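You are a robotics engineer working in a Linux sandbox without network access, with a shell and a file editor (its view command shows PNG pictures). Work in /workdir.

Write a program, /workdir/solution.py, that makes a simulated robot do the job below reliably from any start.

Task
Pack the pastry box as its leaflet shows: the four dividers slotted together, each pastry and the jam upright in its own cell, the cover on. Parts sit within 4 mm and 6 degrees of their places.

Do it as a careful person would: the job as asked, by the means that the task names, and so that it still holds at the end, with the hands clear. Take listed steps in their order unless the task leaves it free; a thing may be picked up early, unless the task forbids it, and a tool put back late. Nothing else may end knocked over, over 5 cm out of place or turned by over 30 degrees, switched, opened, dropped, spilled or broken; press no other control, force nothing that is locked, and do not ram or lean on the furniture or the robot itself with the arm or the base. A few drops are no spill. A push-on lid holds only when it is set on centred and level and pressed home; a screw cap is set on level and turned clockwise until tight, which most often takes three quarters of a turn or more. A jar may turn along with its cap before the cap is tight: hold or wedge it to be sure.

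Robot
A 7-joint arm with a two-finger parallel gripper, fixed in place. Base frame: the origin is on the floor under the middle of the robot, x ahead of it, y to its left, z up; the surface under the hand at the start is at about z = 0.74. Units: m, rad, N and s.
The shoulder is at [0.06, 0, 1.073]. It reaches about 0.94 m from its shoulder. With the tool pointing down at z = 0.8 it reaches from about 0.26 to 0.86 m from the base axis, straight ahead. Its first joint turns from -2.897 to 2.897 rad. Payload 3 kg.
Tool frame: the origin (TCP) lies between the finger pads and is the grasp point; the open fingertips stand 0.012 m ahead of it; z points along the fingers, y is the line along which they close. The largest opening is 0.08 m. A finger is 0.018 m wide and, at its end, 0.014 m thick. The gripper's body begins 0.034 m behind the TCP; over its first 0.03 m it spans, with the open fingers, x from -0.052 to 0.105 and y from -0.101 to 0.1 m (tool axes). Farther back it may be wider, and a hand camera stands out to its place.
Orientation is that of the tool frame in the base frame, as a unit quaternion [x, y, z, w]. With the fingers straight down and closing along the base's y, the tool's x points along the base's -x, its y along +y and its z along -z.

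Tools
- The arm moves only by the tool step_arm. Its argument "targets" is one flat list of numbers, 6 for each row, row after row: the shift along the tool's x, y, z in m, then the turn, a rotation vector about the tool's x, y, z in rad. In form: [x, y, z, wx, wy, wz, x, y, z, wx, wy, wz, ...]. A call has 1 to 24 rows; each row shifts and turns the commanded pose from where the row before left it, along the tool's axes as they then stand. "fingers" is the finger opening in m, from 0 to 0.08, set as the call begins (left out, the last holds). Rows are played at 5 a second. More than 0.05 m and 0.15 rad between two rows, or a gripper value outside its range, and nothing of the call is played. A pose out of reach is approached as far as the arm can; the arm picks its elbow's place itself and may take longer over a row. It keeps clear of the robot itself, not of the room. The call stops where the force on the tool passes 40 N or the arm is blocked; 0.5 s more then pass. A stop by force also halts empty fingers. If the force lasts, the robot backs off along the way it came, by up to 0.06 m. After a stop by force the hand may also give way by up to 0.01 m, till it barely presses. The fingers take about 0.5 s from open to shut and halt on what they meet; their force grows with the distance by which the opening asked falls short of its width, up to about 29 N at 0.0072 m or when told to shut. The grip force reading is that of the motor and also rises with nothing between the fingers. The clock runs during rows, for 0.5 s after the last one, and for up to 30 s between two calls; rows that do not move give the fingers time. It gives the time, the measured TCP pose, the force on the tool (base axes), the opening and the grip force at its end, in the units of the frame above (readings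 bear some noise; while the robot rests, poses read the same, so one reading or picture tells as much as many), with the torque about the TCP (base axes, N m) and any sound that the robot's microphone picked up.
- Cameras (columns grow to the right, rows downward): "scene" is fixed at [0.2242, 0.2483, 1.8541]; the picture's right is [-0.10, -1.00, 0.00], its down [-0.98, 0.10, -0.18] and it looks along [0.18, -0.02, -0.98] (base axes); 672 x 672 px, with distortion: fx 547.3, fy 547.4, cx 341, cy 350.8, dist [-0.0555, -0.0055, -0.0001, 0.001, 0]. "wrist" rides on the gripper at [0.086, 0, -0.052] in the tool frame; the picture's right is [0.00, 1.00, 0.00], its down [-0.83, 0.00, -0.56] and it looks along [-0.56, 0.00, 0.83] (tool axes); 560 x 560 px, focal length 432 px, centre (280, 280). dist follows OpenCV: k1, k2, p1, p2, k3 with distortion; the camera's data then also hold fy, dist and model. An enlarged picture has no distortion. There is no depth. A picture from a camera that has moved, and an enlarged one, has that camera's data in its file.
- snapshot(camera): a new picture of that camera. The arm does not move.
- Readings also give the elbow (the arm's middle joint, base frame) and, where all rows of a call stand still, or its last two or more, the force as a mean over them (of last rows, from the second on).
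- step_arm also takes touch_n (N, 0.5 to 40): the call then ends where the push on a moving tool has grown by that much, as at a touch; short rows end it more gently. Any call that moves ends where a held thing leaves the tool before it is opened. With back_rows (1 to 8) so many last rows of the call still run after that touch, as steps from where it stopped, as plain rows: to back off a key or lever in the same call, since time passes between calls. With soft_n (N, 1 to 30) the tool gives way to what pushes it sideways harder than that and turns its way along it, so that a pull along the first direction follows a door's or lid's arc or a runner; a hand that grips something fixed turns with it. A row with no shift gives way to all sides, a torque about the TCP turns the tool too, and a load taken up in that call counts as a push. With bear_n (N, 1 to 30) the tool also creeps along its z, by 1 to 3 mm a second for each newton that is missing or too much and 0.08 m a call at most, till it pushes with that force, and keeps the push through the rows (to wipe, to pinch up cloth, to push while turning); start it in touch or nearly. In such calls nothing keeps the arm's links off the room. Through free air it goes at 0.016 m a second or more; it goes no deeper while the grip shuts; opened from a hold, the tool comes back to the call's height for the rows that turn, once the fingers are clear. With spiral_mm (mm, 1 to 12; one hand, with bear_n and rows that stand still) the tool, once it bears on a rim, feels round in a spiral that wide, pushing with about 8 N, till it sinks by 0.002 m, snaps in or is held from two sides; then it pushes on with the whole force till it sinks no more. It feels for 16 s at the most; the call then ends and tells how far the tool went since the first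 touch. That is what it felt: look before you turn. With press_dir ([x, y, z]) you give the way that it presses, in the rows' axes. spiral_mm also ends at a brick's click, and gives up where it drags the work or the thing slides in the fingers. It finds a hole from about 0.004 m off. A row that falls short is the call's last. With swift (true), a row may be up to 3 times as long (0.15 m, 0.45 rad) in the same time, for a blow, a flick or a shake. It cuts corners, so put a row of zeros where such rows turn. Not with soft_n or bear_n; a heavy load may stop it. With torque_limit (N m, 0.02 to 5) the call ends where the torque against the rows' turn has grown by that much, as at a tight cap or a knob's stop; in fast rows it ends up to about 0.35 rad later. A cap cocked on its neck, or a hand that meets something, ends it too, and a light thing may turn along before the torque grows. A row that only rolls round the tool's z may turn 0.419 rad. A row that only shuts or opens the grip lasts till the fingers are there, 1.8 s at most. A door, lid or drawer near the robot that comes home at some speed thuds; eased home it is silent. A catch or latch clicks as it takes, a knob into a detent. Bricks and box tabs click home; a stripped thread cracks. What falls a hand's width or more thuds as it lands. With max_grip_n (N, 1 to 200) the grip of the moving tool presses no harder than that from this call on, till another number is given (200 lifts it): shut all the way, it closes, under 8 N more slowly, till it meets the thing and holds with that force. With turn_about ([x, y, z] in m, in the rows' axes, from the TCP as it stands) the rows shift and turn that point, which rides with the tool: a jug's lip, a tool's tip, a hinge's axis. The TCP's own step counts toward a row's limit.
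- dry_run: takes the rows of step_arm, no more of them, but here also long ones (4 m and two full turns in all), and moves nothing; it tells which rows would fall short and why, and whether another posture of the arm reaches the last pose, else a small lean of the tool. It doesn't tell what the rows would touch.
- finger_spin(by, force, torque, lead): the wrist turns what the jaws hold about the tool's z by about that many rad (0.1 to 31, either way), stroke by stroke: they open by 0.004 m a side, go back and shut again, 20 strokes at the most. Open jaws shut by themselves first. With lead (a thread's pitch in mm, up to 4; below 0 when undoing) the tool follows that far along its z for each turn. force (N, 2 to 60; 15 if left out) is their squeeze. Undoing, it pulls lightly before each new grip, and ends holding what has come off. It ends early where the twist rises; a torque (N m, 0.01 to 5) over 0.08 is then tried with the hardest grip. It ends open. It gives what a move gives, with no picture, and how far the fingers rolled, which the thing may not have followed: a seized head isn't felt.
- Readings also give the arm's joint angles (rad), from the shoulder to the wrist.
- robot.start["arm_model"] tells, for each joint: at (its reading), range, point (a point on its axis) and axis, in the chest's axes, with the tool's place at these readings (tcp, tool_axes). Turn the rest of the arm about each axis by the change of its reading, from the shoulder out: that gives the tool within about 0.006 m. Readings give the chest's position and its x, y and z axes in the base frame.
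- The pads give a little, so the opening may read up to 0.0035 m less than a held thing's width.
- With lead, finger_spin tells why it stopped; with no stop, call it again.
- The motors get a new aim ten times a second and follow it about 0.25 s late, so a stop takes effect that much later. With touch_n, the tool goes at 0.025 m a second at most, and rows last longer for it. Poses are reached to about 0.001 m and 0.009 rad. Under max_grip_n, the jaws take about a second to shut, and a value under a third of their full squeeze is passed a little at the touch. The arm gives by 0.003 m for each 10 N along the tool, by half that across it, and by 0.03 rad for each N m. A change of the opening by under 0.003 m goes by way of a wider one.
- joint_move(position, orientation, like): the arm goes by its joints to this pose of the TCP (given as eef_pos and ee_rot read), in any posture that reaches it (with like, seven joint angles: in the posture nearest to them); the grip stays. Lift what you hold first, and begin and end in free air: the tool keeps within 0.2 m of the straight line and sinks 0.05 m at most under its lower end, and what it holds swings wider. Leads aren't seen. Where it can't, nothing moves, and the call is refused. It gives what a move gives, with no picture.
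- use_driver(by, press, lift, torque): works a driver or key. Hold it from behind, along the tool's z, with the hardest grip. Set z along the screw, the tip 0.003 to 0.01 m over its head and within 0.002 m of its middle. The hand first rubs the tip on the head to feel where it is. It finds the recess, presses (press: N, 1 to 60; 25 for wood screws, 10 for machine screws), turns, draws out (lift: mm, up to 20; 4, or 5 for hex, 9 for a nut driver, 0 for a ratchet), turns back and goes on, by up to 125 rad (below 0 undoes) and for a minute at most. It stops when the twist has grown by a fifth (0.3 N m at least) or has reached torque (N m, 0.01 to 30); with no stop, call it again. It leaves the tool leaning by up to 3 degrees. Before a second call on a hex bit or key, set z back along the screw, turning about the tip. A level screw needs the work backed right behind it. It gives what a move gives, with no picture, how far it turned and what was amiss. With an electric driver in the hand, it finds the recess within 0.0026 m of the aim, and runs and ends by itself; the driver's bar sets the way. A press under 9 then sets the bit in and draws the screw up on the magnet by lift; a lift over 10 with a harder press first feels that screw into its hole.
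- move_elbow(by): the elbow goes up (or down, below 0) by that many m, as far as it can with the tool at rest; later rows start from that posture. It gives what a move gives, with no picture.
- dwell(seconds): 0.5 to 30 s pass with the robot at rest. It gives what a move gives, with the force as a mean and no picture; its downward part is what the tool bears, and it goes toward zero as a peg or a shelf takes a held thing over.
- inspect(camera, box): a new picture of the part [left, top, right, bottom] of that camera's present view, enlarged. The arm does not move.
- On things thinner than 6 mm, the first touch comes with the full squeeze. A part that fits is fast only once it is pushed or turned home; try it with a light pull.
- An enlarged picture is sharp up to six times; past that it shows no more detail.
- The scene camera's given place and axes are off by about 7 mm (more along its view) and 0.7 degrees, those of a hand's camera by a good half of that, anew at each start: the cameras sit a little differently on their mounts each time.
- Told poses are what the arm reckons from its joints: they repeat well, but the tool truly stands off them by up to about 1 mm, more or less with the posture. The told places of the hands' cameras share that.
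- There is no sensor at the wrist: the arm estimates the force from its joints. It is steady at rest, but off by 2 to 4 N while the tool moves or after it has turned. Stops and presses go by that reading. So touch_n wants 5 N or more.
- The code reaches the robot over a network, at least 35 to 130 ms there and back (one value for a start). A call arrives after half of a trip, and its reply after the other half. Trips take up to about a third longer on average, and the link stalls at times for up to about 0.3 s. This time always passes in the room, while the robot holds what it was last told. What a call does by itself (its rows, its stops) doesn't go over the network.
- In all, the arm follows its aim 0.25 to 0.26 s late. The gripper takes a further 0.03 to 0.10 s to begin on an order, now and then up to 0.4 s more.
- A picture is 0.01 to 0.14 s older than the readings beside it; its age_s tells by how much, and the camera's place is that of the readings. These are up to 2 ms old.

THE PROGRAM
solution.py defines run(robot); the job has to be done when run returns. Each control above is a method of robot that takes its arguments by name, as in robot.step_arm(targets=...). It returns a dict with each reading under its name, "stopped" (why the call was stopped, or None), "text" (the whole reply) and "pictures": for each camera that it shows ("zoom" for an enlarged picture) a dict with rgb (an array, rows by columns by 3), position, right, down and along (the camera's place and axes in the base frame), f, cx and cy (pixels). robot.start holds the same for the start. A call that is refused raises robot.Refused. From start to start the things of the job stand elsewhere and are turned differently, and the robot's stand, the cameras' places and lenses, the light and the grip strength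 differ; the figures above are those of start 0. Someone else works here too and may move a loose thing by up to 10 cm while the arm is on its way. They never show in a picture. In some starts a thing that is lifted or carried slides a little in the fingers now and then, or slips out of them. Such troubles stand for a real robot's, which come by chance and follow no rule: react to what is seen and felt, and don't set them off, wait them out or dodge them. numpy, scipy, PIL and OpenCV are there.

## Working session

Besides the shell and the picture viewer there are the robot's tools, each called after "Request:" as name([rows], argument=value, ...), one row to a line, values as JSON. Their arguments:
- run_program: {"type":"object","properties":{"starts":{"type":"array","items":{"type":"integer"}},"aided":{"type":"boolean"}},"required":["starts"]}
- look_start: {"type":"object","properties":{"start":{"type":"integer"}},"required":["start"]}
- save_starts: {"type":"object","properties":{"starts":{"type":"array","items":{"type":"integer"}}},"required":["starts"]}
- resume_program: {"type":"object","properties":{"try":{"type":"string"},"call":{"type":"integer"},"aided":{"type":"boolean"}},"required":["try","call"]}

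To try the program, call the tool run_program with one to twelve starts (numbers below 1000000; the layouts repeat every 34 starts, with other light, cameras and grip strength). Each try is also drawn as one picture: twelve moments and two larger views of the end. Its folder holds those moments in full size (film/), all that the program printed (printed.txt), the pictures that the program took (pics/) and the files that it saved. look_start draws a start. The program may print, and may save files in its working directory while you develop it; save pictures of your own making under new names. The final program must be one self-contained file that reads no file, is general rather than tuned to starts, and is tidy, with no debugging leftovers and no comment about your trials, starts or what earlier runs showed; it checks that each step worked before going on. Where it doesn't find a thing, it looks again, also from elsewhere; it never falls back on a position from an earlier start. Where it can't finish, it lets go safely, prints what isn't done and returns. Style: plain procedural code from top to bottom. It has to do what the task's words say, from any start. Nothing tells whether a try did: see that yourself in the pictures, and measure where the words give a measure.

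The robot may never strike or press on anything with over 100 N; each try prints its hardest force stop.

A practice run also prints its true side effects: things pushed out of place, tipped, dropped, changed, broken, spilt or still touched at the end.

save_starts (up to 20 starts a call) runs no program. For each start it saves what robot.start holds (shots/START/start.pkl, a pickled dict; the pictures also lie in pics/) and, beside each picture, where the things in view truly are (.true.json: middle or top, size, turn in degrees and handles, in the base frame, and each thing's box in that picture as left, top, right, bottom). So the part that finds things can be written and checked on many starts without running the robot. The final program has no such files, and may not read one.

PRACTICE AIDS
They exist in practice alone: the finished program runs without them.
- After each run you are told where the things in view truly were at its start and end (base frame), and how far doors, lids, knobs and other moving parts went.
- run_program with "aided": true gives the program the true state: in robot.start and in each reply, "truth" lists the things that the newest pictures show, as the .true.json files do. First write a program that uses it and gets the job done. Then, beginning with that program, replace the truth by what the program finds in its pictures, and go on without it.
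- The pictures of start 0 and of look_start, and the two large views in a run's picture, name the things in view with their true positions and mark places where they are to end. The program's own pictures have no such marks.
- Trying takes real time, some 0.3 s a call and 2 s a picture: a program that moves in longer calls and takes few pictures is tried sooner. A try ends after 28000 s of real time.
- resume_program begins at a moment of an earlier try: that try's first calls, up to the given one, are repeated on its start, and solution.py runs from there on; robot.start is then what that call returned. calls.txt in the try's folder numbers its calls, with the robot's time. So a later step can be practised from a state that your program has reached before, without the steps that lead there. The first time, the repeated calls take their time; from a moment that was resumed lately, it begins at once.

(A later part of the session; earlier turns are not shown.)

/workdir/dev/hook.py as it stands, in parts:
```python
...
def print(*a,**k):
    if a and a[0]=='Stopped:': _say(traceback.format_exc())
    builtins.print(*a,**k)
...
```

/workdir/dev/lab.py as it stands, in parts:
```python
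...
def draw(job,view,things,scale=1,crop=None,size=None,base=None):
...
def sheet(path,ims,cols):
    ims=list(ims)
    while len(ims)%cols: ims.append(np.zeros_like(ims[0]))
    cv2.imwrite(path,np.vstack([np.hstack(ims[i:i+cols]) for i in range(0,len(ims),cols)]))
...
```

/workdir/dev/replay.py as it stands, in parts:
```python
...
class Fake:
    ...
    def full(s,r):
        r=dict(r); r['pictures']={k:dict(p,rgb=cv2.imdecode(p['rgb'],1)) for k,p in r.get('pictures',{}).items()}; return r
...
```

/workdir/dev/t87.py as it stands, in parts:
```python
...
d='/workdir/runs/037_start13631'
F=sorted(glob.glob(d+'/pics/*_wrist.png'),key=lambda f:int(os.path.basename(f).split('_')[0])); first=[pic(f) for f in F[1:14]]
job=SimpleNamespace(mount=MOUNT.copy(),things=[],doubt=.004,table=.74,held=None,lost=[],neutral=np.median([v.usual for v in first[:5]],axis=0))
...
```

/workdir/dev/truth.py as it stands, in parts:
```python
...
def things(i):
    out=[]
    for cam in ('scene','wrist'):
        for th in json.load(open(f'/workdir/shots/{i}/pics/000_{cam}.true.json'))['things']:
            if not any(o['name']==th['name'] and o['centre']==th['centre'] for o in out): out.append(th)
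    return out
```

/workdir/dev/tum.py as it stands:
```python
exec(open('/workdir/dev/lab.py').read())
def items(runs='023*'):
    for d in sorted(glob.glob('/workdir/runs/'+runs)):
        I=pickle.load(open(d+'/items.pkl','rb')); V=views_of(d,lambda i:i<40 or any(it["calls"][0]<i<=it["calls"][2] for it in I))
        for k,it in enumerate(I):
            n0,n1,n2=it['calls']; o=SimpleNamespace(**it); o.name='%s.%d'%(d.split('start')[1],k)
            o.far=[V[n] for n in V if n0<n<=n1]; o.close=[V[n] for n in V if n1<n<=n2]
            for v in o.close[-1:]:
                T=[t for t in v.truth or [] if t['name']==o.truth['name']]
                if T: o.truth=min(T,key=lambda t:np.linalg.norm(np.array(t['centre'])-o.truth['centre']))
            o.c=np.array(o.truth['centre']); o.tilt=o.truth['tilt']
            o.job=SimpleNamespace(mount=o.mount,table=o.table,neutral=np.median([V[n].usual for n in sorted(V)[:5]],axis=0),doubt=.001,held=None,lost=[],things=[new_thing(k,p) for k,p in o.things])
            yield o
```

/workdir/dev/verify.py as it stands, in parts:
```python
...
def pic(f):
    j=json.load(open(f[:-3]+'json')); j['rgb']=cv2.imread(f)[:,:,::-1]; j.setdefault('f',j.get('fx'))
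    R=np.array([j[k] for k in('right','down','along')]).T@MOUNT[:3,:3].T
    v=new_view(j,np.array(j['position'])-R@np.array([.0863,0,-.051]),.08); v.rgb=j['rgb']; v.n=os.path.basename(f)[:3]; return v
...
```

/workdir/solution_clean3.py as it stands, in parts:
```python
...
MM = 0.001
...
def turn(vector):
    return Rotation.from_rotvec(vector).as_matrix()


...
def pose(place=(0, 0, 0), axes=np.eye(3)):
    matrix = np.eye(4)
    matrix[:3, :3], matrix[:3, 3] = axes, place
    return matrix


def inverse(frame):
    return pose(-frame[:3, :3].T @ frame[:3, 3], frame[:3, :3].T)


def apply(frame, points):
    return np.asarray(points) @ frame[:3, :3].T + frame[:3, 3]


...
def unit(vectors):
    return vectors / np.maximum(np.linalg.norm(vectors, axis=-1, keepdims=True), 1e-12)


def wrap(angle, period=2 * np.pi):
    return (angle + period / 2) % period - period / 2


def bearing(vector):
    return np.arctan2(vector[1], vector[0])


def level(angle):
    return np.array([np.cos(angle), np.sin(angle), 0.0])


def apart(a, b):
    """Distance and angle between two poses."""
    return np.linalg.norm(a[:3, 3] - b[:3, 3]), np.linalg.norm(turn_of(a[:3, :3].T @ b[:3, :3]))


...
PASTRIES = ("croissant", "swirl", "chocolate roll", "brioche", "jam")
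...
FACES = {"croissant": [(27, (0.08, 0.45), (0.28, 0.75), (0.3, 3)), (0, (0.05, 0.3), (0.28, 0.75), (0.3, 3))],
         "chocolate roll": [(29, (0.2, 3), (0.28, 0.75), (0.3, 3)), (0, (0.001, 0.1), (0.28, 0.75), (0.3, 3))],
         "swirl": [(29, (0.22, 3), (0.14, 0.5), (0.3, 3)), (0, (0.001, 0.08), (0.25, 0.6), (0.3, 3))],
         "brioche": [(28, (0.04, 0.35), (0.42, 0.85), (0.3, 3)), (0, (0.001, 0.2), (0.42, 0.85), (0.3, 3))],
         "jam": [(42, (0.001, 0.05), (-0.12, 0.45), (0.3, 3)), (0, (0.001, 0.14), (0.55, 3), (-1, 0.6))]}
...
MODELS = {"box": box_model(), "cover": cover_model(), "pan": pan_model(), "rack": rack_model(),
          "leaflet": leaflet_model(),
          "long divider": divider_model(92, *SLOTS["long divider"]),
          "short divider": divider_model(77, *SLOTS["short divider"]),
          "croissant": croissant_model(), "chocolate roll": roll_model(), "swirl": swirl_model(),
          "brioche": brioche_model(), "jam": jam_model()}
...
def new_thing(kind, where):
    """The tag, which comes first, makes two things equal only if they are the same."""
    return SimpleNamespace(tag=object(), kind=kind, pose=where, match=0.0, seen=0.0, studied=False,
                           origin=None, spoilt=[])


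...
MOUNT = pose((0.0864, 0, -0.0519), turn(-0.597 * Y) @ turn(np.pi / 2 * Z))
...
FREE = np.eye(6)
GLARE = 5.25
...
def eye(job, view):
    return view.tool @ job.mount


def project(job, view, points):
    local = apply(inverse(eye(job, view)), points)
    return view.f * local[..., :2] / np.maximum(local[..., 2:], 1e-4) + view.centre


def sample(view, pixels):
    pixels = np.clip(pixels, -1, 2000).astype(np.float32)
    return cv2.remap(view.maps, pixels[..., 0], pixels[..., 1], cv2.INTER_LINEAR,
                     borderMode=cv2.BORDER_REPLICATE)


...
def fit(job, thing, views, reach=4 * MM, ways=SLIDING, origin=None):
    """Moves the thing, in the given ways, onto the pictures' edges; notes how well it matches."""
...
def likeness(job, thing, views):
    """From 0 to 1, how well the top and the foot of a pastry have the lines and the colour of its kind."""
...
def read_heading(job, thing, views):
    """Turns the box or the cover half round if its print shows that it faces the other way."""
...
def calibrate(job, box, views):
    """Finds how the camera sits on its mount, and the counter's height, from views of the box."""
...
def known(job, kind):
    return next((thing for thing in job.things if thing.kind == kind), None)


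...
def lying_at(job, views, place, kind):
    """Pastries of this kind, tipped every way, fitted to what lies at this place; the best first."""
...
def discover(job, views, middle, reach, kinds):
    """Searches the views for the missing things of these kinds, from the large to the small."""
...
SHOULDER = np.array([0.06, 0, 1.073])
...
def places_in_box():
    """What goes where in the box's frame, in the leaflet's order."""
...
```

```bash
cd /workdir; timeout 560 python dev/verify.py 041
```

```text
041_start17001 ['394', '390'] worst 1.6 mm (chocolate roll), 1.2 deg (croissant), match 0.72 (short divider)
041_start17002 ['420', '417'] worst 1.7 mm (chocolate roll), 1.5 deg (croissant), match 0.78 (swirl)
041_start17004 ['457', '454'] worst 1.6 mm (swirl), 3.4 deg (croissant), match 0.72 (swirl)
041_start17007 ['480', '477'] worst 1.7 mm (croissant), 2.8 deg (croissant), match 0.72 (swirl)
041_start17008 no views
041_start17009 ['423', '419'] worst 1.6 mm (croissant), 2.4 deg (croissant), match 0.77 (short divider)
041_start17010 ['396', '393'] worst 1.6 mm (swirl), 3.0 deg (croissant), match 0.70 (short divider)
041_start17012 ['384', '381'] worst 1.2 mm (swirl), 3.2 deg (croissant), match 0.78 (swirl)
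041_start17014 ['413', '408'] worst 1.6 mm (long divider), 1.3 deg (chocolate roll), match 0.76 (short divider)
041_start17015 ['411', '408'] worst 1.6 mm (chocolate roll), 2.0 deg (chocolate roll), match 0.77 (swirl)
041_start17018 ['451', '448'] worst 1.5 mm (chocolate roll), 0.9 deg (croissant), match 0.75 (swirl)
041_start17023 ['528', '525'] worst 1.6 mm (short divider), 1.7 deg (croissant), match 0.77 (short divider)
```

View /workdir/view/a.png

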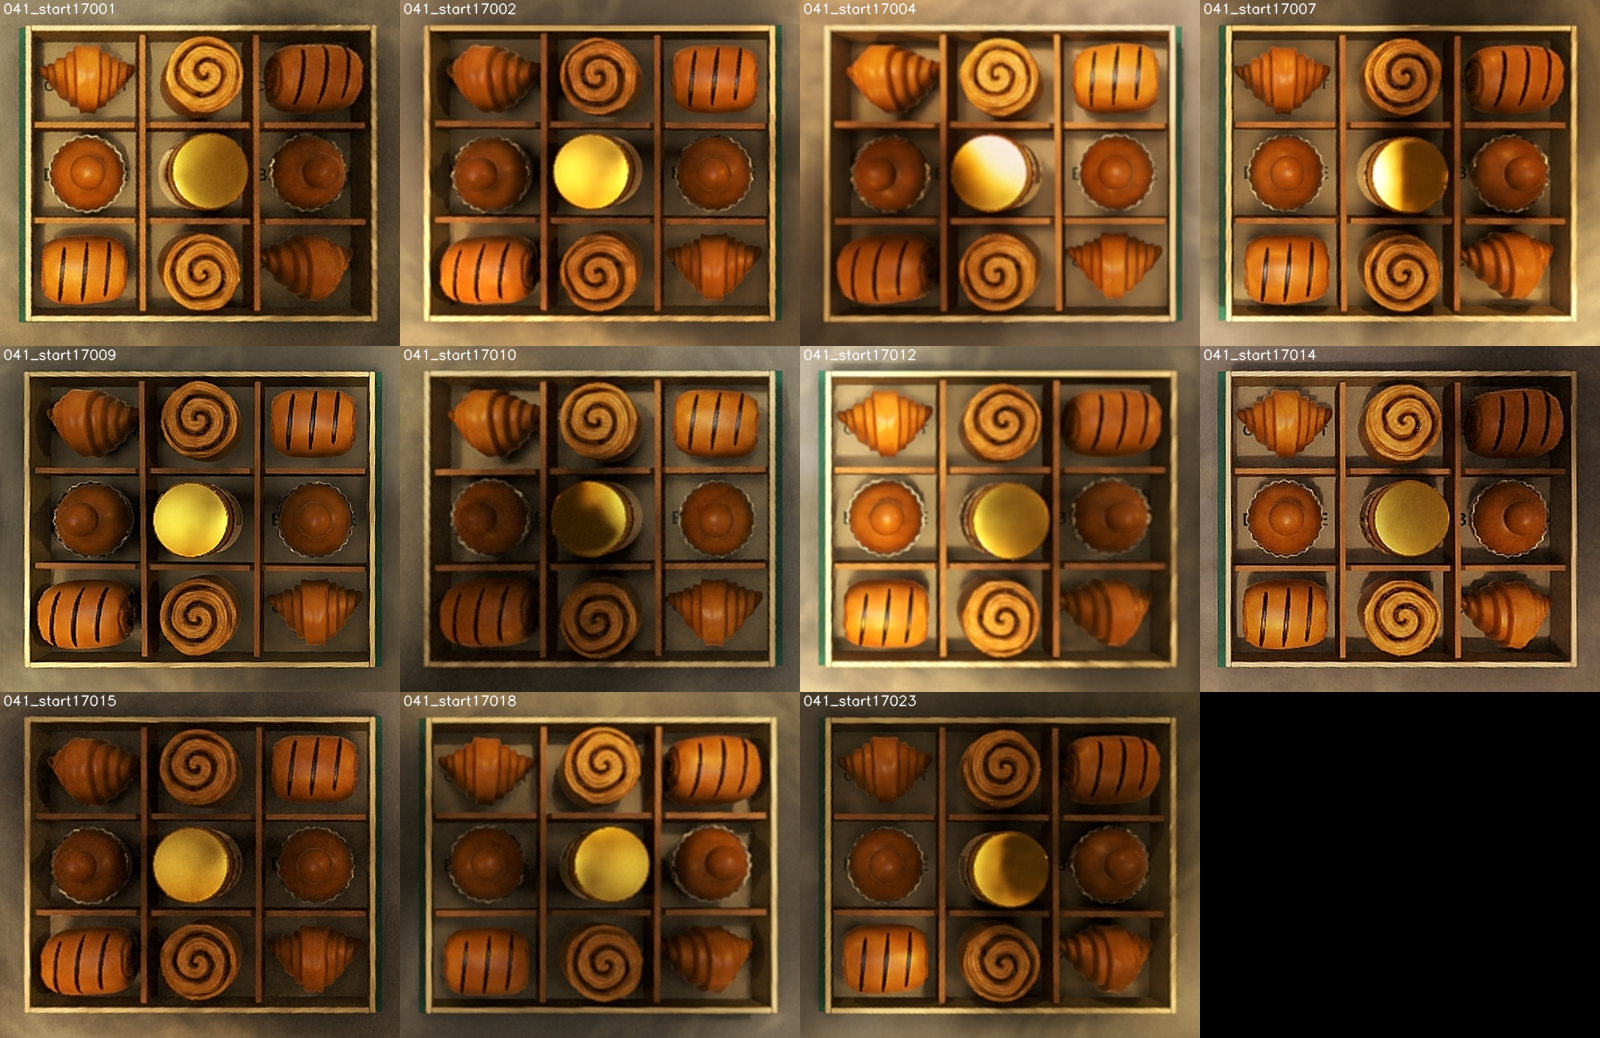

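```bash
cd /workdir && ls runs/041_start17004; ls runs/041_start17004/pics | grep wrist.png | tr '\n' ' ' | sed 's/_wrist.png//g'; echo; sed -n '1,3p' runs/041_start17004/calls.txt; cat dev/pics.py; ls runs/041_start17008/pics | grep wrist.png | tail -22 | tr '\n' ' '
```

```text
calls.txt
film
film.png
pics
printed.txt
solution.py
000 009 011 014 016 019 025 028 030 033 035 038 043 052 057 059 061 066 071 075 079 081 090 098 104 108 110 119 127 130 134 136 145 153 158 162 164 173 180 186 190 193 199 202 206 209 212 215 221 224 228 231 234 236 243 246 249 252 257 259 265 273 276 279 283 288 294 299 302 306 309 311 317 320 324 327 331 333 339 345 348 351 355 360 366 371 374 377 382 385 391 396 402 405 407 413 416 419 422 428 431 434 437 439 441 446 448 454 457 460 462 470 480 
1 1.8 s step_arm
2 2.9 s step_arm
3 8.3 s step_arm
# python dev/pics.py RUN size call... -> view/a.png (plain pictures)
import sys,pickle,glob,cv2,numpy as np
d=sorted(glob.glob('/workdir/runs/%s*'%sys.argv[1]))[0]; S=int(sys.argv[2]); ims=[]
L=pickle.load(open(d+'/calls.pkl','rb')); K=[i for i,l in enumerate(L) if l[0]=='snapshot']
for c in sys.argv[3:]:
    k=min((k for k in K if k>=int(c)),default=max(K)); im=cv2.resize(cv2.imdecode(L[k][2]['pictures']['wrist']['rgb'],1)[:,:,::-1],(S,S),interpolation=cv2.INTER_AREA).copy()
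    cv2.putText(im,str(k),(3,13),0,0.45,(255,255,255),1,cv2.LINE_AA); ims.append(im)
cols=min(len(ims),max(1,1400//S))
while len(ims)%cols: ims.append(np.zeros_like(ims[0]))
cv2.imwrite('/workdir/view/a.png',np.vstack([np.hstack(ims[i:i+cols]) for i in range(0,len(ims),cols)]))
417_wrist.png 422_wrist.png 424_wrist.png 428_wrist.png 432_wrist.png 436_wrist.png 441_wrist.png 443_wrist.png 445_wrist.png 449_wrist.png 453_wrist.png 455_wrist.png 461_wrist.png 464_wrist.png 467_wrist.png 470_wrist.png 475_wrist.png 479_wrist.png 482_wrist.png 484_wrist.png 495_wrist.png 509_wrist.png 
```

```bash
cd /workdir && cat > dev/pp.py <<'EOF'
# python dev/pp.py RUN size n... -> view/a.png (pictures of a clean run)
import sys,glob,cv2,numpy as np
d=sorted(glob.glob('/workdir/runs/%s*'%sys.argv[1]))[0]; S=int(sys.argv[2]); ims=[]
for c in sys.argv[3:]:
    im=cv2.resize(cv2.imread('%s/pics/%03d_wrist.png'%(d,int(c))),(S,S),interpolation=cv2.INTER_AREA)
    cv2.putText(im,c,(3,13),0,0.45,(255,255,255),1,cv2.LINE_AA); ims.append(im)
cols=min(len(ims),max(1,1500//S))
while len(ims)%cols: ims.append(np.zeros_like(ims[0]))
cv2.imwrite(sys.argv[0].replace('dev/pp.py','view/a.png'),np.vstack([np.hstack(ims[i:i+cols]) for i in range(0,len(ims),cols)]))
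EOF
python dev/pp.py 041_start17004 250 377 382 385 391 396 402 405 407 413 416 419 422 428 431 434 437 439 441 446 448 454 457 460 462 470 480; cp view/a.png view/b.png; python dev/pp.py 041_start17008 370 455 461 464 467 470 475 479 482 484 495 509
```

```text
(no output)
```

View /workdir/view/b.png

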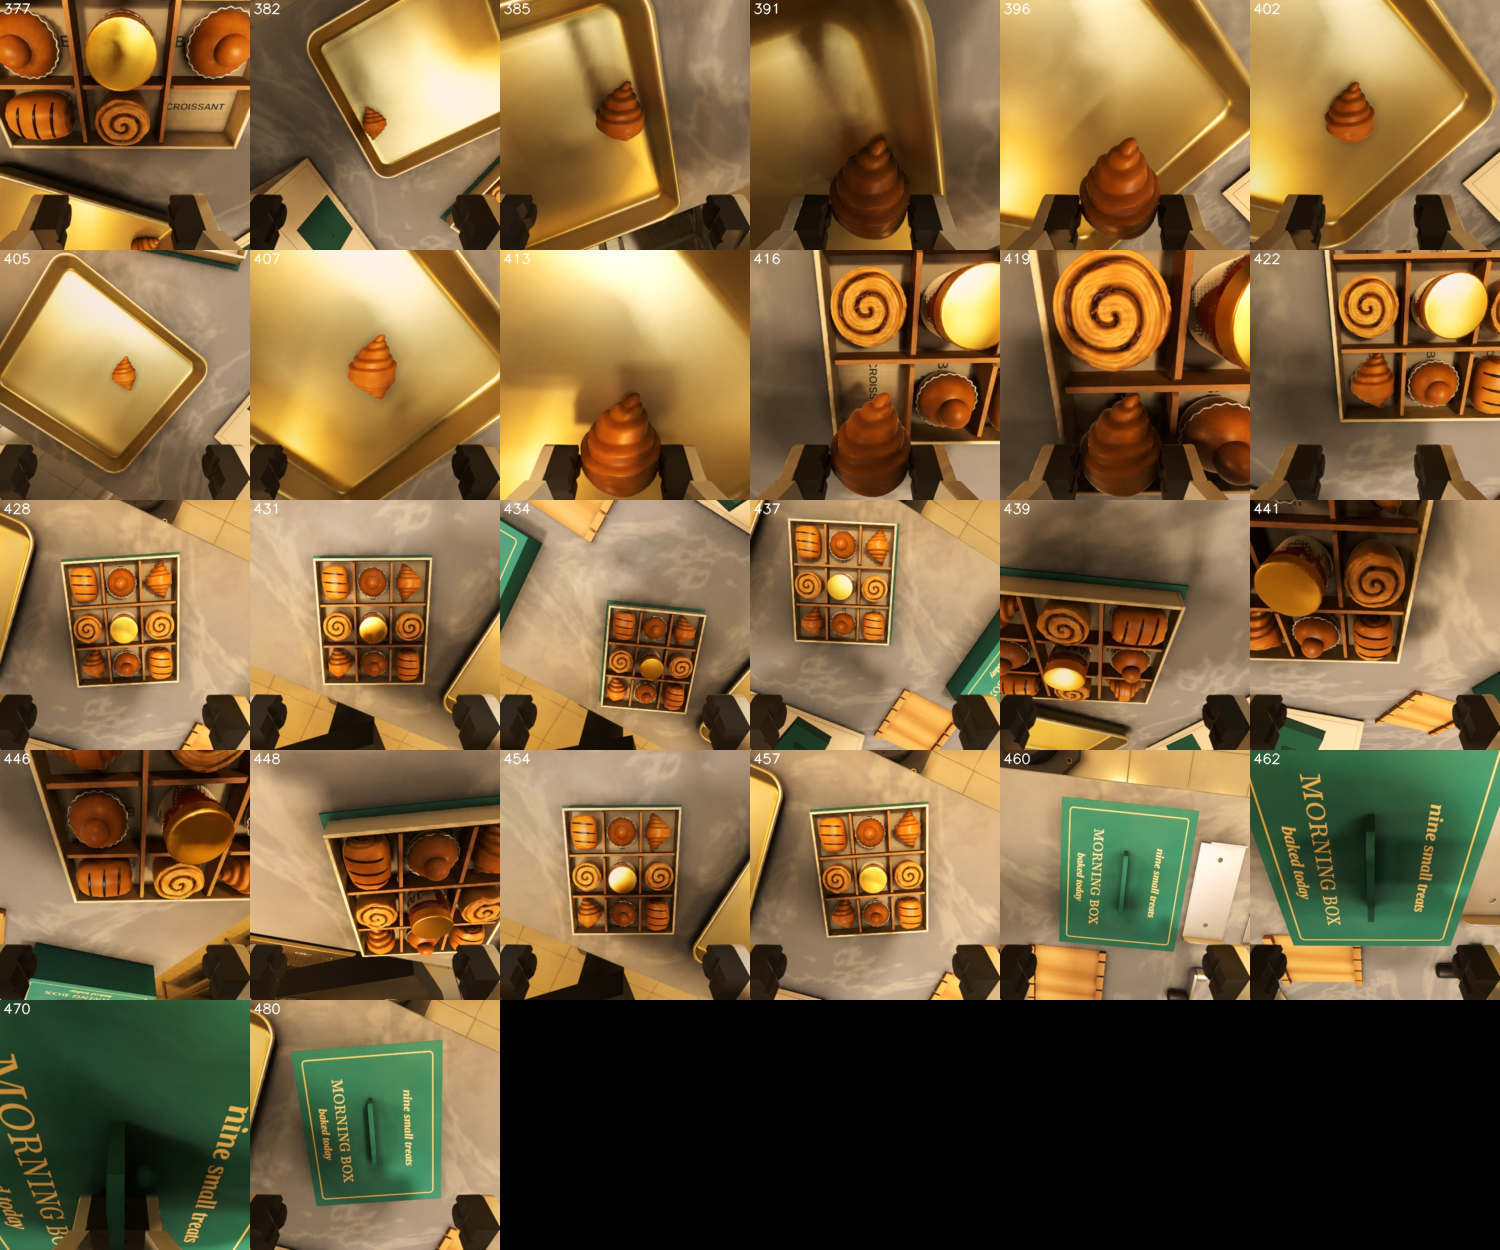

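View /workdir/view/a.png

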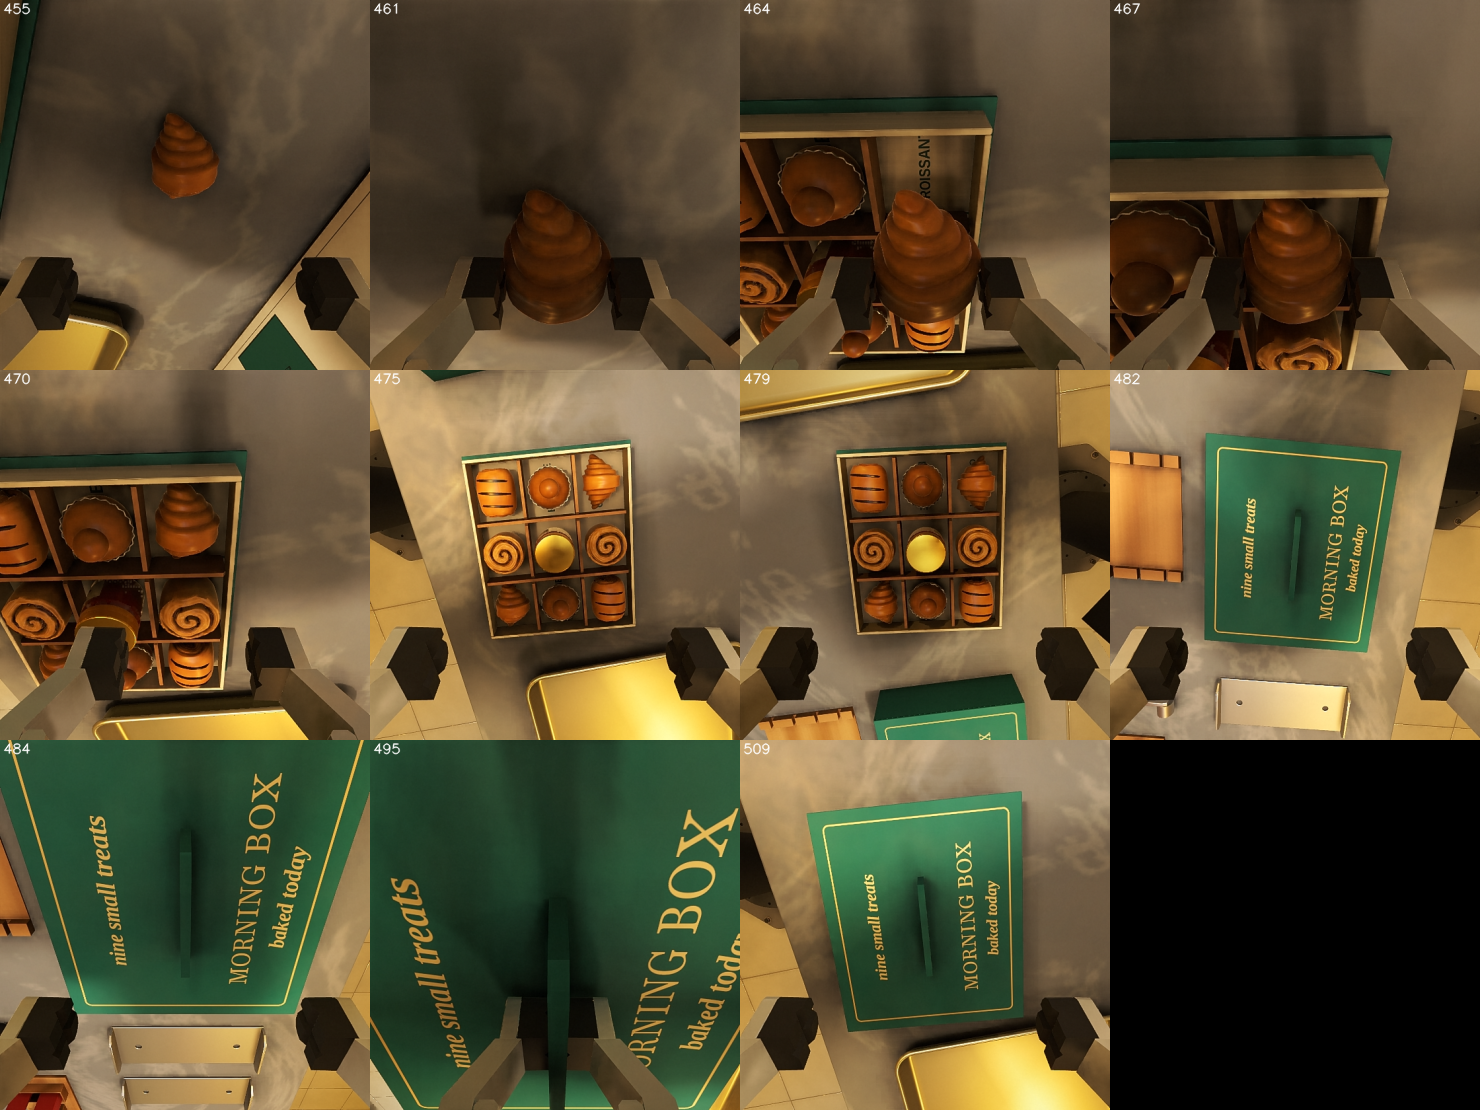

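```bash
cd /workdir && cat > dev/t95.py <<'EOF'
exec(open('/workdir/dev/verify.py').read().split('ims=[]')[0])
def setup(d):
    F=sorted(glob.glob(d+'/pics/*_wrist.png'),key=lambda f:int(os.path.basename(f).split('_')[0])); first=[pic(f) for f in F[1:14]]
    job=SimpleNamespace(mount=MOUNT.copy(),things=[],doubt=.004,table=.74,held=None,lost=[],neutral=np.median([v.usual for v in first[:5]],axis=0),places=places_in_box())
    e=eye(job,pic(F[-1])); mid=e[:3,3]+e[:3,2]*(.75-e[2,3])/e[2,2]
    discover(job,first[:5],mid,.25,['box']); box=known(job,'box'); calibrate(job,box,first); job.doubt=.001; read_heading(job,box,first[5:])
    return job,box,lambda *ks:[pic(d+'/pics/%03d_wrist.png'%k) for k in ks]
def show(job,t,p,vs):
    l=inverse(known(job,'box').pose@p.pose)@t.pose; per=MODELS[t.kind].period
    return '%s off %s yaw %.1f tilt %.1f m%.2f like %.2f'%(t.kind[:6],np.round(l[:3,3]/MM,1),np.degrees(wrap(bearing(l[:3,0]),per)) if per else 0,np.degrees(np.arccos(min(1,l[2,2]))),t.match,likeness(job,t,vs) if t.kind in PASTRIES else 1)
if __name__=='__main__' and len(sys.argv)==1:
    job,box,G=setup('/workdir/runs/041_start17004'); vs=G(428,431); P=job.places[:-1]
    fit(job,box,vs,12*MM); T=[new_thing(p.kind,box.pose@p.pose) for p in P]; job.things+=T
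    for p,t in zip(P,T):
        fit(job,t,vs,(5 if t.kind in PASTRIES else 2)*MM); print(show(job,t,p,vs), [round(likeness(job,t,[v]),2) for v in vs] if t.kind in PASTRIES else '')
    for i in (6,10):
        t=T[i]; job.things.remove(t); close=G(439,441,446,448)
        for g in lying_at(job,close,t.pose[:3,3],t.kind)[:5]: print(i,show(job,g,P[i],close))
        job.things.append(t)
    for k in (6,10):
      for v in vs:
        t=T[k]; steps=np.arange(-12,13); h=FACES[t.kind][0][0]
        spots=apply(t.pose,np.dstack([*np.meshgrid(steps,steps),np.full((25,25),h)])*MM); light,red,yellow=sample(v,project(job,v,spots)).transpose(2,0,1)
        print(k,v.n,'facing %.2f light %.2f depth %.2f red %.2f yellow %.2f'%(unit(eye(job,v)[:3,3]-spots[12,12])[2],np.median(light),np.percentile(ndimage.grey_closing(light,(5,5))-light,90),np.median(red)-job.neutral[1],np.median(yellow)-job.neutral[2]))
    print(FACES,GLARE)
    job,box,G=setup('/workdir/runs/041_start17008'); vs=G(475,479); P=job.places[:-1]
    fit(job,box,vs,12*MM); T=[new_thing(p.kind,box.pose@p.pose) for p in P]; job.things+=T
    for p,t in zip(P,T):
        fit(job,t,vs,(5 if t.kind in PASTRIES else 2)*MM); print(show(job,t,p,vs))
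EOF
timeout 500 python dev/t95.py
```

```text
long d off [0.8 0.3 0. ] yaw -0.3 tilt 0.0 m0.77 like 1.00 
long d off [-1.3  0.   0. ] yaw 0.0 tilt 0.0 m0.79 like 1.00 
short  off [ 1. -0.  0.] yaw 0.1 tilt 0.0 m0.78 like 1.00 
short  off [1.1 0.1 0. ] yaw 0.4 tilt 0.0 m0.81 like 1.00 
croiss off [-0.9  0.4  0. ] yaw 3.2 tilt 0.0 m0.79 like 1.00 [np.float32(1.0), np.float32(1.0)]
swirl off [ 0.8 -1.5  0. ] yaw 0.0 tilt 0.0 m0.73 like 1.00 [np.float32(1.0), np.float32(1.0)]
chocol off [0.6 0.5 0. ] yaw 1.4 tilt 0.0 m0.82 like 0.63 [np.float32(1.0), np.float32(0.63)]
brioch off [-0.3 -0.3  0. ] yaw 0.0 tilt 0.0 m0.88 like 1.00 [np.float32(1.0), np.float32(1.0)]
jam off [-0.6 -0.4  0. ] yaw 0.0 tilt 0.0 m0.81 like 1.00 [np.float32(1.0), np.float32(1.0)]
brioch off [0.7 0.3 0. ] yaw 0.0 tilt 0.0 m0.89 like 1.00 [np.float32(1.0), np.float32(1.0)]
chocol off [-1.  -0.7  0. ] yaw 0.8 tilt 0.0 m0.87 like 1.00 [np.float32(1.0), np.float32(1.0)]
swirl off [-0.1 -0.7  0. ] yaw 0.0 tilt 0.0 m0.77 like 1.00 [np.float32(1.0), np.float32(1.0)]
croiss off [-0.1  0.7  0. ] yaw 0.3 tilt 0.0 m0.82 like 1.00 [np.float32(1.0), np.float32(1.0)]
6 chocol off [0.7 2.5 0.4] yaw 0.6 tilt 14.4 m0.76 like 1.00
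6 chocol off [0.8 2.5 0.5] yaw 0.4 tilt 14.4 m0.76 like 1.00
6 chocol off [ 0.5 -0.4  0.1] yaw 1.2 tilt 0.8 m0.75 like 1.00
6 chocol off [ 0.5 -0.4  0.1] yaw 1.2 tilt 0.8 m0.75 like 1.00
6 chocol off [ 0.8 -1.9  0.3] yaw 1.3 tilt 8.8 m0.73 like 1.00
10 chocol off [-0.2 15.1 24.9] yaw -4.5 tilt 108.5 m0.65 like 0.85
10 chocol off [-2.3 -0.6  1. ] yaw -1.9 tilt 2.4 m0.64 like 0.85
10 chocol off [-0.2 14.6 24.3] yaw -5.4 tilt 108.5 m0.64 like 0.85
10 chocol off [-4.2  4.2 30.9] yaw 4.1 tilt 160.9 m0.63 like 0.85
10 chocol off [-4.1  4.8 30.3] yaw 2.8 tilt 158.2 m0.62 like 0.85
6 428 facing 0.88 light 5.32 depth 0.53 red 0.28 yellow 0.96
6 431 facing 0.98 light 5.34 depth 0.41 red 0.19 yellow 0.77
10 428 facing 0.98 light 5.25 depth 0.48 red 0.33 yellow 0.91
10 431 facing 0.88 light 4.85 depth 0.58 red 0.56 yellow 0.94
{'croissant': [(27, (0.08, 0.45), (0.28, 0.75), (0.3, 3)), (0, (0.05, 0.3), (0.28, 0.75), (0.3, 3))], 'chocolate roll': [(29, (0.2, 3), (0.28, 0.75), (0.3, 3)), (0, (0.001, 0.1), (0.28, 0.75), (0.3, 3))], 'swirl': [(29, (0.22, 3), (0.14, 0.5), (0.3, 3)), (0, (0.001, 0.08), (0.25, 0.6), (0.3, 3))], 'brioche': [(28, (0.04, 0.35), (0.42, 0.85), (0.3, 3)), (0, (0.001, 0.2), (0.42, 0.85), (0.3, 3))], 'jam': [(42, (0.001, 0.05), (-0.12, 0.45), (0.3, 3)), (0, (0.001, 0.14), (0.55, 3), (-1, 0.6))]} 5.25
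long d off [2.6 0.2 0. ] yaw 0.8 tilt 0.0 m0.47 like 1.00
long d off [ 0.9 -1.1  0. ] yaw -0.2 tilt 0.0 m0.41 like 1.00
short  off [ 1.2 -0.4  0. ] yaw -0.0 tilt 0.0 m0.53 like 1.00
short  off [ 0.7 -0.9  0. ] yaw 0.1 tilt 0.0 m0.35 like 1.00
croiss off [ 4.4 -3.9  0. ] yaw -8.0 tilt 0.0 m0.40 like 1.00
swirl off [ 1.7 -4.   0. ] yaw 0.0 tilt 0.0 m0.33 like 1.00
chocol off [-0.2 -6.2  0. ] yaw 10.0 tilt 0.0 m0.42 like 1.00
brioch off [ 1.9 -6.9  0. ] yaw 0.0 tilt 0.0 m0.45 like 1.00
jam off [4.9 0.3 0. ] yaw 0.0 tilt 0.0 m0.49 like 0.47
brioch off [ 1.4 -6.8  0. ] yaw 0.0 tilt 0.0 m0.40 like 0.47
chocol off [3.4 2.  0. ] yaw -1.3 tilt 0.0 m0.39 like 1.00
swirl off [ 1.7 -5.2  0. ] yaw 0.0 tilt 0.0 m0.41 like 1.00
croiss off [-1.2 -4.   0. ] yaw -6.4 tilt 0.0 m0.40 like 0.63
```

```bash
cd /workdir && K=$(ls runs/041_start17008/pics | grep wrist.png | sed 's/_wrist.png//' | sed -n '2,37p' | tr '\n' ' '); python dev/pp.py 041_start17008 166 $K; cat dev/t51.py
```

```text
exec(open('/workdir/dev/tum.py').read())
H={'chocolate roll':15.5,'swirl':15,'croissant':16,'brioche':19.5,'jam':21}
rng=np.random.default_rng(1); R={}
for o in items(sys.argv[1]):
    if len(sys.argv)>2 and o.kind[:4] not in sys.argv[2:] and o.name not in sys.argv[2:]: continue
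    job=o.job; chart=new_chart(job,o.far,o.c,.25,[t for t in job.things if t.kind in('leaflet','cover')])
    S=[s for s in pastry_spots(job,chart) if np.linalg.norm(s.pose[:2,3]-o.c[:2])<.025]
    G=lying_at(o.job,o.close,S[0].pose[:3,3],o.kind)
    def s(g): return 'm%.2f f%.2f t%3.0f e%.0f'%(g.match,filling(job,g,o.close),np.degrees(np.arccos(np.clip(g.pose[2,2],-1,1))),np.linalg.norm(apply(g.pose,H[o.kind]*MM*Z)-o.c)/MM)
    if not G: print(o.name,o.kind[:5],o.tilt,'none BAD'); continue
    other=[g for g in G if g.pose[:3,2]@G[0].pose[:3,2]<.9]
    bad=abs(np.degrees(np.arccos(np.clip(G[0].pose[2,2],-1,1)))-o.tilt)>10
    extra=''
    if 0:
        job.things.append(G[0]); box=known(job,'box'); l=apply(inverse(box.pose),o.c); F=[]
        P=[p for p in [box.pose@pose(np.r_[l[:2]+d,0]) for d in ((.06,0),(-.06,0),(0,.05),(0,-.05),(.04,.04),(-.04,-.04))] if all(spread(p,t.pose)>.035 for t in job.things if t.kind in PASTRIES)][:2]
        for k in PASTRIES: F.append(max([0]+[g.match for p in P for g in lying_at(job,o.close,p[:3,3],k) if g.seen>.45 and room_of(job,g.pose,MODELS[k].blocks)>-.009]))
        extra='false '+' '.join('%.2f'%f for f in F)
    print("%-5s %s %3d %s"%(o.name,o.kind[:5],o.tilt,"box" if ground(job,o.c)>job.table+.0025 else ""),"|",s(G[0]),'x%d'%(len(G)-len(other)),'|',s(other[0]) if other else '',extra,'BAD' if bad else '',flush=True); R[o.name]=[g.pose for g in G]
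```

View /workdir/view/a.png

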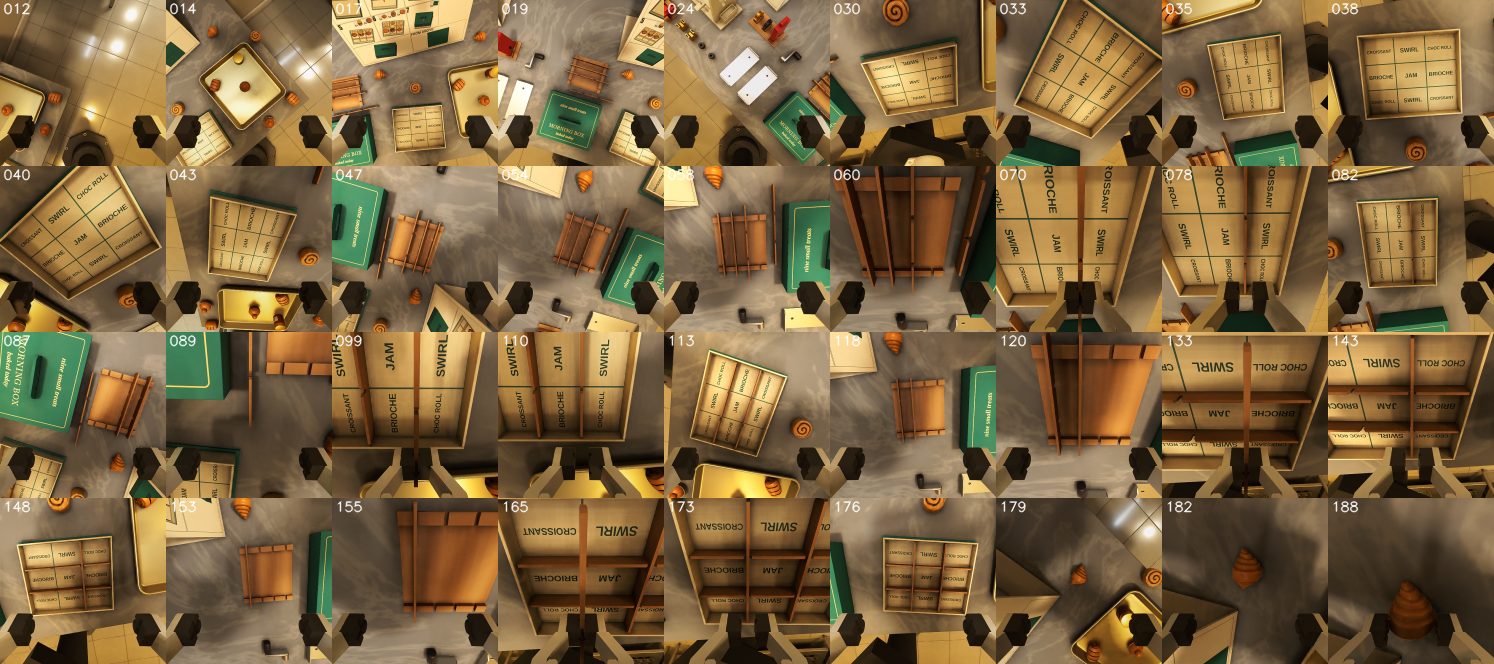

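```bash
cd /workdir && cat > dev/t96.py <<'EOF'
import sys; sys.argv.append('x')
exec(open('/workdir/dev/t95.py').read())
d='/workdir/runs/041_start17008'
job,box,G=setup(d); print('box',box.pose[:3,3],job.table,box.match,apart(job.mount,MOUNT))
first=G(12,14,17,19,24,30,33,35,38,40,43)
job=SimpleNamespace(mount=MOUNT.copy(),things=[],doubt=.004,table=.74,held=None,lost=[],neutral=job.neutral,places=places_in_box())
box=new_thing('box',pose((.417,.25,.74),turn(np.radians(129)*Z))); job.things=[box]; print(calibrate(job,box,first[5:]+first[:5])); job.doubt=.001
print('box',box.pose[:3,3],job.table,box.match,apart(job.mount,MOUNT))
vs=G(475,479); P=job.places[:-1]
fit(job,box,vs,12*MM); print(box.match,box.pose[:3,3]); T=[new_thing(p.kind,box.pose@p.pose) for p in P]; job.things+=T
for p,t in zip(P,T):
    fit(job,t,vs,(5 if t.kind in PASTRIES else 2)*MM); print(show(job,t,p,vs))
sheet('view/a.png',[draw(job,v,job.things,crop=(box.pose[:3,3],.14),size=650) for v in vs],2)
EOF
timeout 500 python dev/t96.py; sed -n '/^def calibrate/,/^def read_heading/p' src/p3_vision.py
```

```text
box [0.4338 0.2647 0.7081] 0.7080854070415288 0.8729007253098781 (np.float64(0.0274578511955764), np.float64(0.021486405921115))
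8
box [0.4155 0.25   0.7391] 0.739109271821875 0.0 (np.float64(0.004613074317700393), np.float64(0.008539510916096107))
0.7116668719927508 [0.416  0.2486 0.7391]
long d off [1.2 0.2 0. ] yaw 0.2 tilt 0.0 m0.85 like 1.00
long d off [1.5 0.1 0. ] yaw 0.3 tilt 0.0 m0.85 like 1.00
short  off [1.1 0.1 0. ] yaw 0.2 tilt 0.0 m0.84 like 1.00
short  off [ 1.7 -0.2  0. ] yaw 0.1 tilt 0.0 m0.81 like 1.00
croiss off [0.3 0.2 0. ] yaw -0.3 tilt 0.0 m0.80 like 1.00
swirl off [0.6 0.5 0. ] yaw 0.0 tilt 0.0 m0.81 like 1.00
chocol off [-0.6  0.6  0. ] yaw 0.1 tilt 0.0 m0.86 like 1.00
brioch off [-0.2 -0.3  0. ] yaw 0.0 tilt 0.0 m0.86 like 1.00
jam off [0.4 0.2 0. ] yaw 0.0 tilt 0.0 m0.87 like 1.00
brioch off [-0.7 -0.1  0. ] yaw 0.0 tilt 0.0 m0.83 like 1.00
chocol off [ 0.2 -0.9  0. ] yaw -0.4 tilt 0.0 m0.90 like 1.00
swirl off [-0.3 -0.4  0. ] yaw 0.0 tilt 0.0 m0.82 like 1.00
croiss off [ 0.9 -0.2  0. ] yaw -1.4 tilt 0.0 m0.78 like 1.00
def calibrate(job, box, views):
    """Finds how the camera sits on its mount, and the counter's height, from views of the box."""
    twins = [fit(job, new_thing("box", box.pose), [view], 14 * MM) for view in views]
    pairs = [(view, twin.pose) for view, twin in zip(views, twins) if twin.match > 0.2 and twin.seen > 0.35]
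    if len(pairs) < 5:
        return 0
    for stage in range(7):
        slopes, parts = [], []
        for view, start in pairs:
            found = probe(job, new_thing("box", start), [view], (3 if stage < 3 else 1.5) * MM)
            lag = np.sum((apply(box.pose @ inverse(start), found.points) - found.points) * found.across, axis=1)
            camera = eye(job, view)
            own = slopes_of(found, camera[:3, 3]).reshape(-1, 3) @ camera[:3, :3]
            slopes.append(np.c_[slopes_of(found, box.pose[:3, 3])[:, [0, 1, 2, 5]], -own.reshape(-1, 6)])
            offset, strength = peaks(found)
            parts.append((offset - lag, strength, found.noise))
        step = solve(np.vstack(slopes), *(np.concatenate(p) for p in zip(*parts)), np.full(10, 1e4))
        box.pose = moved(box.pose, np.r_[step[:3], 0, 0, step[3]], box.pose[:3, 3])
        job.mount = job.mount @ pose(step[4:7], turn(step[7:]))
        agree = [fit(job, new_thing("box", box.pose), [view], 0, FREE[:0]).match for view, _ in pairs]
        pairs = [(view, box.pose) for (view, _), match in zip(pairs, agree)
                 if stage != 3 or match > 0.7 * np.median(agree)]
    job.table = box.pose[2, 3]
    return sum(match > 0.55 for match in agree)
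```

View /workdir/view/a.png

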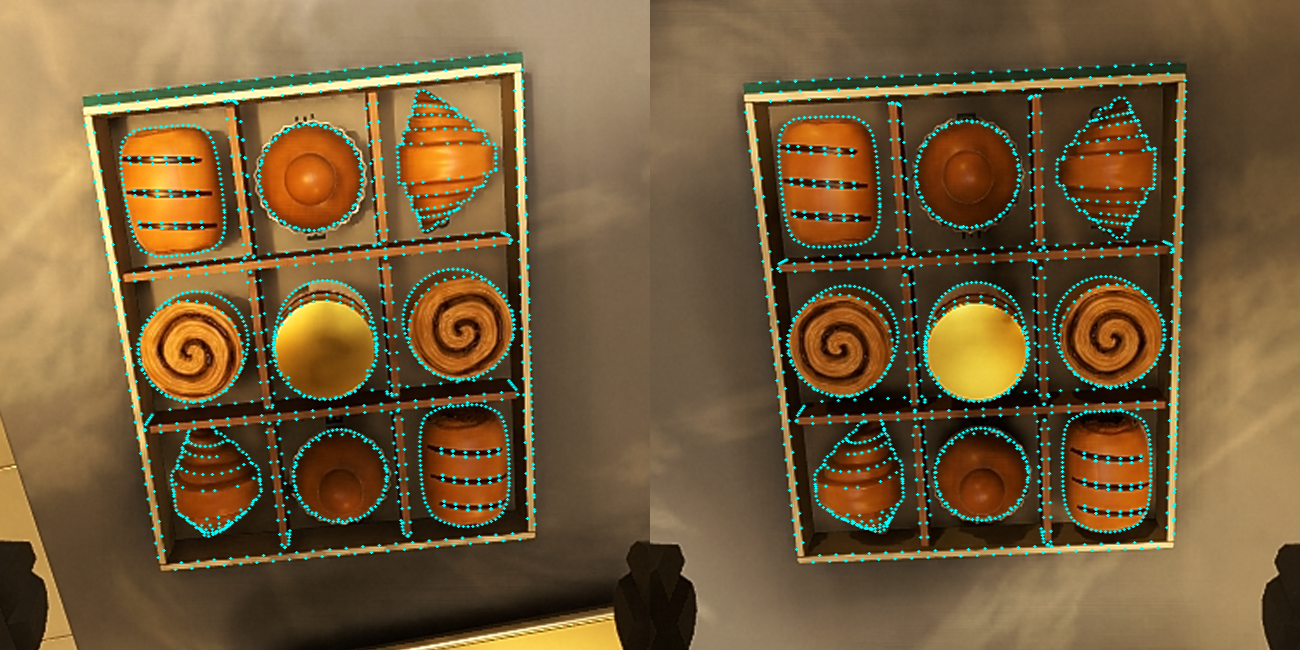

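```bash
cd /workdir && cat > dev/t96.py <<'EOF'
import sys; sys.argv.append('x')
exec(open('/workdir/dev/t95.py').read())
d='/workdir/runs/041_start17008'; G=lambda *ks:[pic(d+'/pics/%03d_wrist.png'%k) for k in ks]
first=G(12,14,17,19,24,30,33,35,38,40,43,47,54)
for mode in ('verify','verify11','program'):
    job=SimpleNamespace(mount=MOUNT.copy(),things=[],doubt=.004,table=.74,held=None,lost=[],neutral=np.median([v.usual for v in first[:5]],axis=0))
    if mode=='program': discover(job,first[:5],SHOULDER+.5*level(.75),.7,('leaflet','box','cover'))
    else: discover(job,first[:5],np.array([.417,.25,.75]),.25,['box'])
    box=known(job,'box'); job.things=[box]; print(mode,'start',box.pose[:3,3],np.degrees(bearing(box.pose[:3,0])),box.match)
    vs=first if mode=='verify' else first[5:11]+first[:5]
    for v in vs:
        t=fit(job,new_thing('box',box.pose),[v],14*MM); print('   ',v.n,'m%.2f s%.2f'%(t.match,t.seen),np.round((t.pose-box.pose)[:2,3]/MM,1))
    print(calibrate(job,box,vs),box.pose[:3,3],apart(job.mount,MOUNT))
EOF
timeout 500 python dev/t96.py
```

```text
verify start [0.4225 0.2547 0.74  ] 128.82757061295095 0.8680080555757334
    012 m0.00 s0.00 [0. 0.]
    014 m0.93 s0.37 [ 1.7 -3.9]
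    017 m0.87 s0.88 [0.3 0.3]
    019 m0.92 s0.25 [-3.6  3. ]
    024 m0.00 s0.00 [0. 0.]
    030 m0.53 s0.86 [ 0.7 -1.2]
    033 m0.43 s0.88 [-0.8 -7.2]
    035 m0.77 s0.99 [ -3.6 -11.4]
    038 m0.31 s0.86 [8.3 9.1]
    040 m0.40 s0.91 [-13.5  -4. ]
    043 m0.23 s0.93 [ -1.9 -12.7]
    047 m0.00 s0.00 [0. 0.]
    054 m0.96 s0.11 [-1.8 -7.6]
8 [0.4155 0.25   0.7391] (np.float64(0.004612531734722545), np.float64(0.008541280805324606))
verify11 start [0.4225 0.2547 0.74  ] 128.82757061295095 0.8680080555757334
    030 m0.53 s0.86 [ 0.7 -1.2]
    033 m0.43 s0.88 [-0.8 -7.2]
    035 m0.77 s0.99 [ -3.6 -11.4]
    038 m0.31 s0.86 [8.3 9.1]
    040 m0.40 s0.91 [-13.5  -4. ]
    043 m0.23 s0.93 [ -1.9 -12.7]
    012 m0.00 s0.00 [0. 0.]
    014 m0.93 s0.37 [ 1.7 -3.9]
    017 m0.87 s0.88 [0.3 0.3]
    019 m0.92 s0.25 [-3.6  3. ]
    024 m0.00 s0.00 [0. 0.]
8 [0.4155 0.25   0.7391] (np.float64(0.004612531734721374), np.float64(0.008541280805327072))
program start [0.4225 0.2547 0.74  ] 128.82710183843878 0.867636642715107
    030 m0.53 s0.85 [ 0.7 -1.2]
    033 m0.43 s0.88 [-0.8 -7.2]
    035 m0.77 s0.99 [ -3.6 -11.3]
    038 m0.31 s0.86 [8.3 9.1]
    040 m0.40 s0.91 [-13.5  -4. ]
    043 m0.23 s0.93 [ -1.9 -12.7]
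    012 m0.00 s0.00 [0. 0.]
    014 m0.92 s0.37 [ 1.7 -3.9]
    017 m0.87 s0.88 [0.3 0.3]
    019 m0.93 s0.25 [-3.6  3. ]
    024 m0.00 s0.00 [0. 0.]
8 [0.4155 0.25   0.7391] (np.float64(0.0046121203044539915), np.float64(0.008541366830911149))
```

```bash
cd /workdir && cat > dev/t96.py <<'EOF'
import sys; sys.argv.append('x')
exec(open('/workdir/dev/t95.py').read())
d='/workdir/runs/041_start17008'; G=lambda *ks:[pic(d+'/pics/%03d_wrist.png'%k) for k in ks]
first=G(12,14,17,19,24,30,33,35,38,40,43,47,54)
job=SimpleNamespace(mount=MOUNT.copy(),things=[],doubt=.004,table=.74,held=None,lost=[],neutral=np.median([v.usual for v in first[:5]],axis=0))
e=eye(job,G(509)[0]); mid=e[:3,3]+e[:3,2]*(.75-e[2,3])/e[2,2]
discover(job,first[:5],mid,.25,['box'])
box=known(job,'box'); job.things=[box]; print('start',box.pose[:3,3],np.degrees(bearing(box.pose[:3,0])),box.match)
for v in first:
    t=fit(job,new_thing('box',box.pose),[v],14*MM); print('   ',v.n,'m%.2f s%.2f'%(t.match,t.seen),np.round((t.pose-box.pose)[:2,3]/MM,1))
print(calibrate(job,box,first),box.pose[:3,3],apart(job.mount,MOUNT))
print([round(fit(job,new_thing('box',box.pose),[v],0,FREE[:0]).match,2) for v in first])
EOF
timeout 500 python dev/t96.py
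```

```text
start [0.4324 0.2627 0.74  ] 128.89780181818915 0.8729007253098781
    012 m0.00 s0.00 [0. 0.]
    014 m0.94 s0.38 [ -8.2 -11.8]
    017 m0.87 s0.99 [-9.6 -7.8]
    019 m0.93 s0.26 [-13.2  -4.8]
    024 m0.00 s0.00 [0. 0.]
    030 m0.50 s0.82 [-9.1 -9.1]
    033 m0.27 s0.92 [ 7.4 -0.6]
    035 m0.37 s0.88 [ 4.5 -4.8]
    038 m0.34 s0.88 [-4.6 -1.3]
    040 m0.27 s0.97 [-5.9  2.1]
    043 m0.31 s0.92 [-2.4  9.3]
    047 m0.07 s0.06 [-5.3  2. ]
    054 m0.40 s0.12 [ 1.6 -5.3]
1 [0.4338 0.2647 0.7081] (np.float64(0.0274578511955764), np.float64(0.021486405921115))
[0.0, np.float64(0.26), np.float64(0.84), np.float64(0.13), 0.0, np.float64(0.36), np.float64(0.36), np.float64(0.11), np.float64(0.1), np.float64(0.33), np.float64(0.32), np.float64(0.07), np.float64(0.09)]
```

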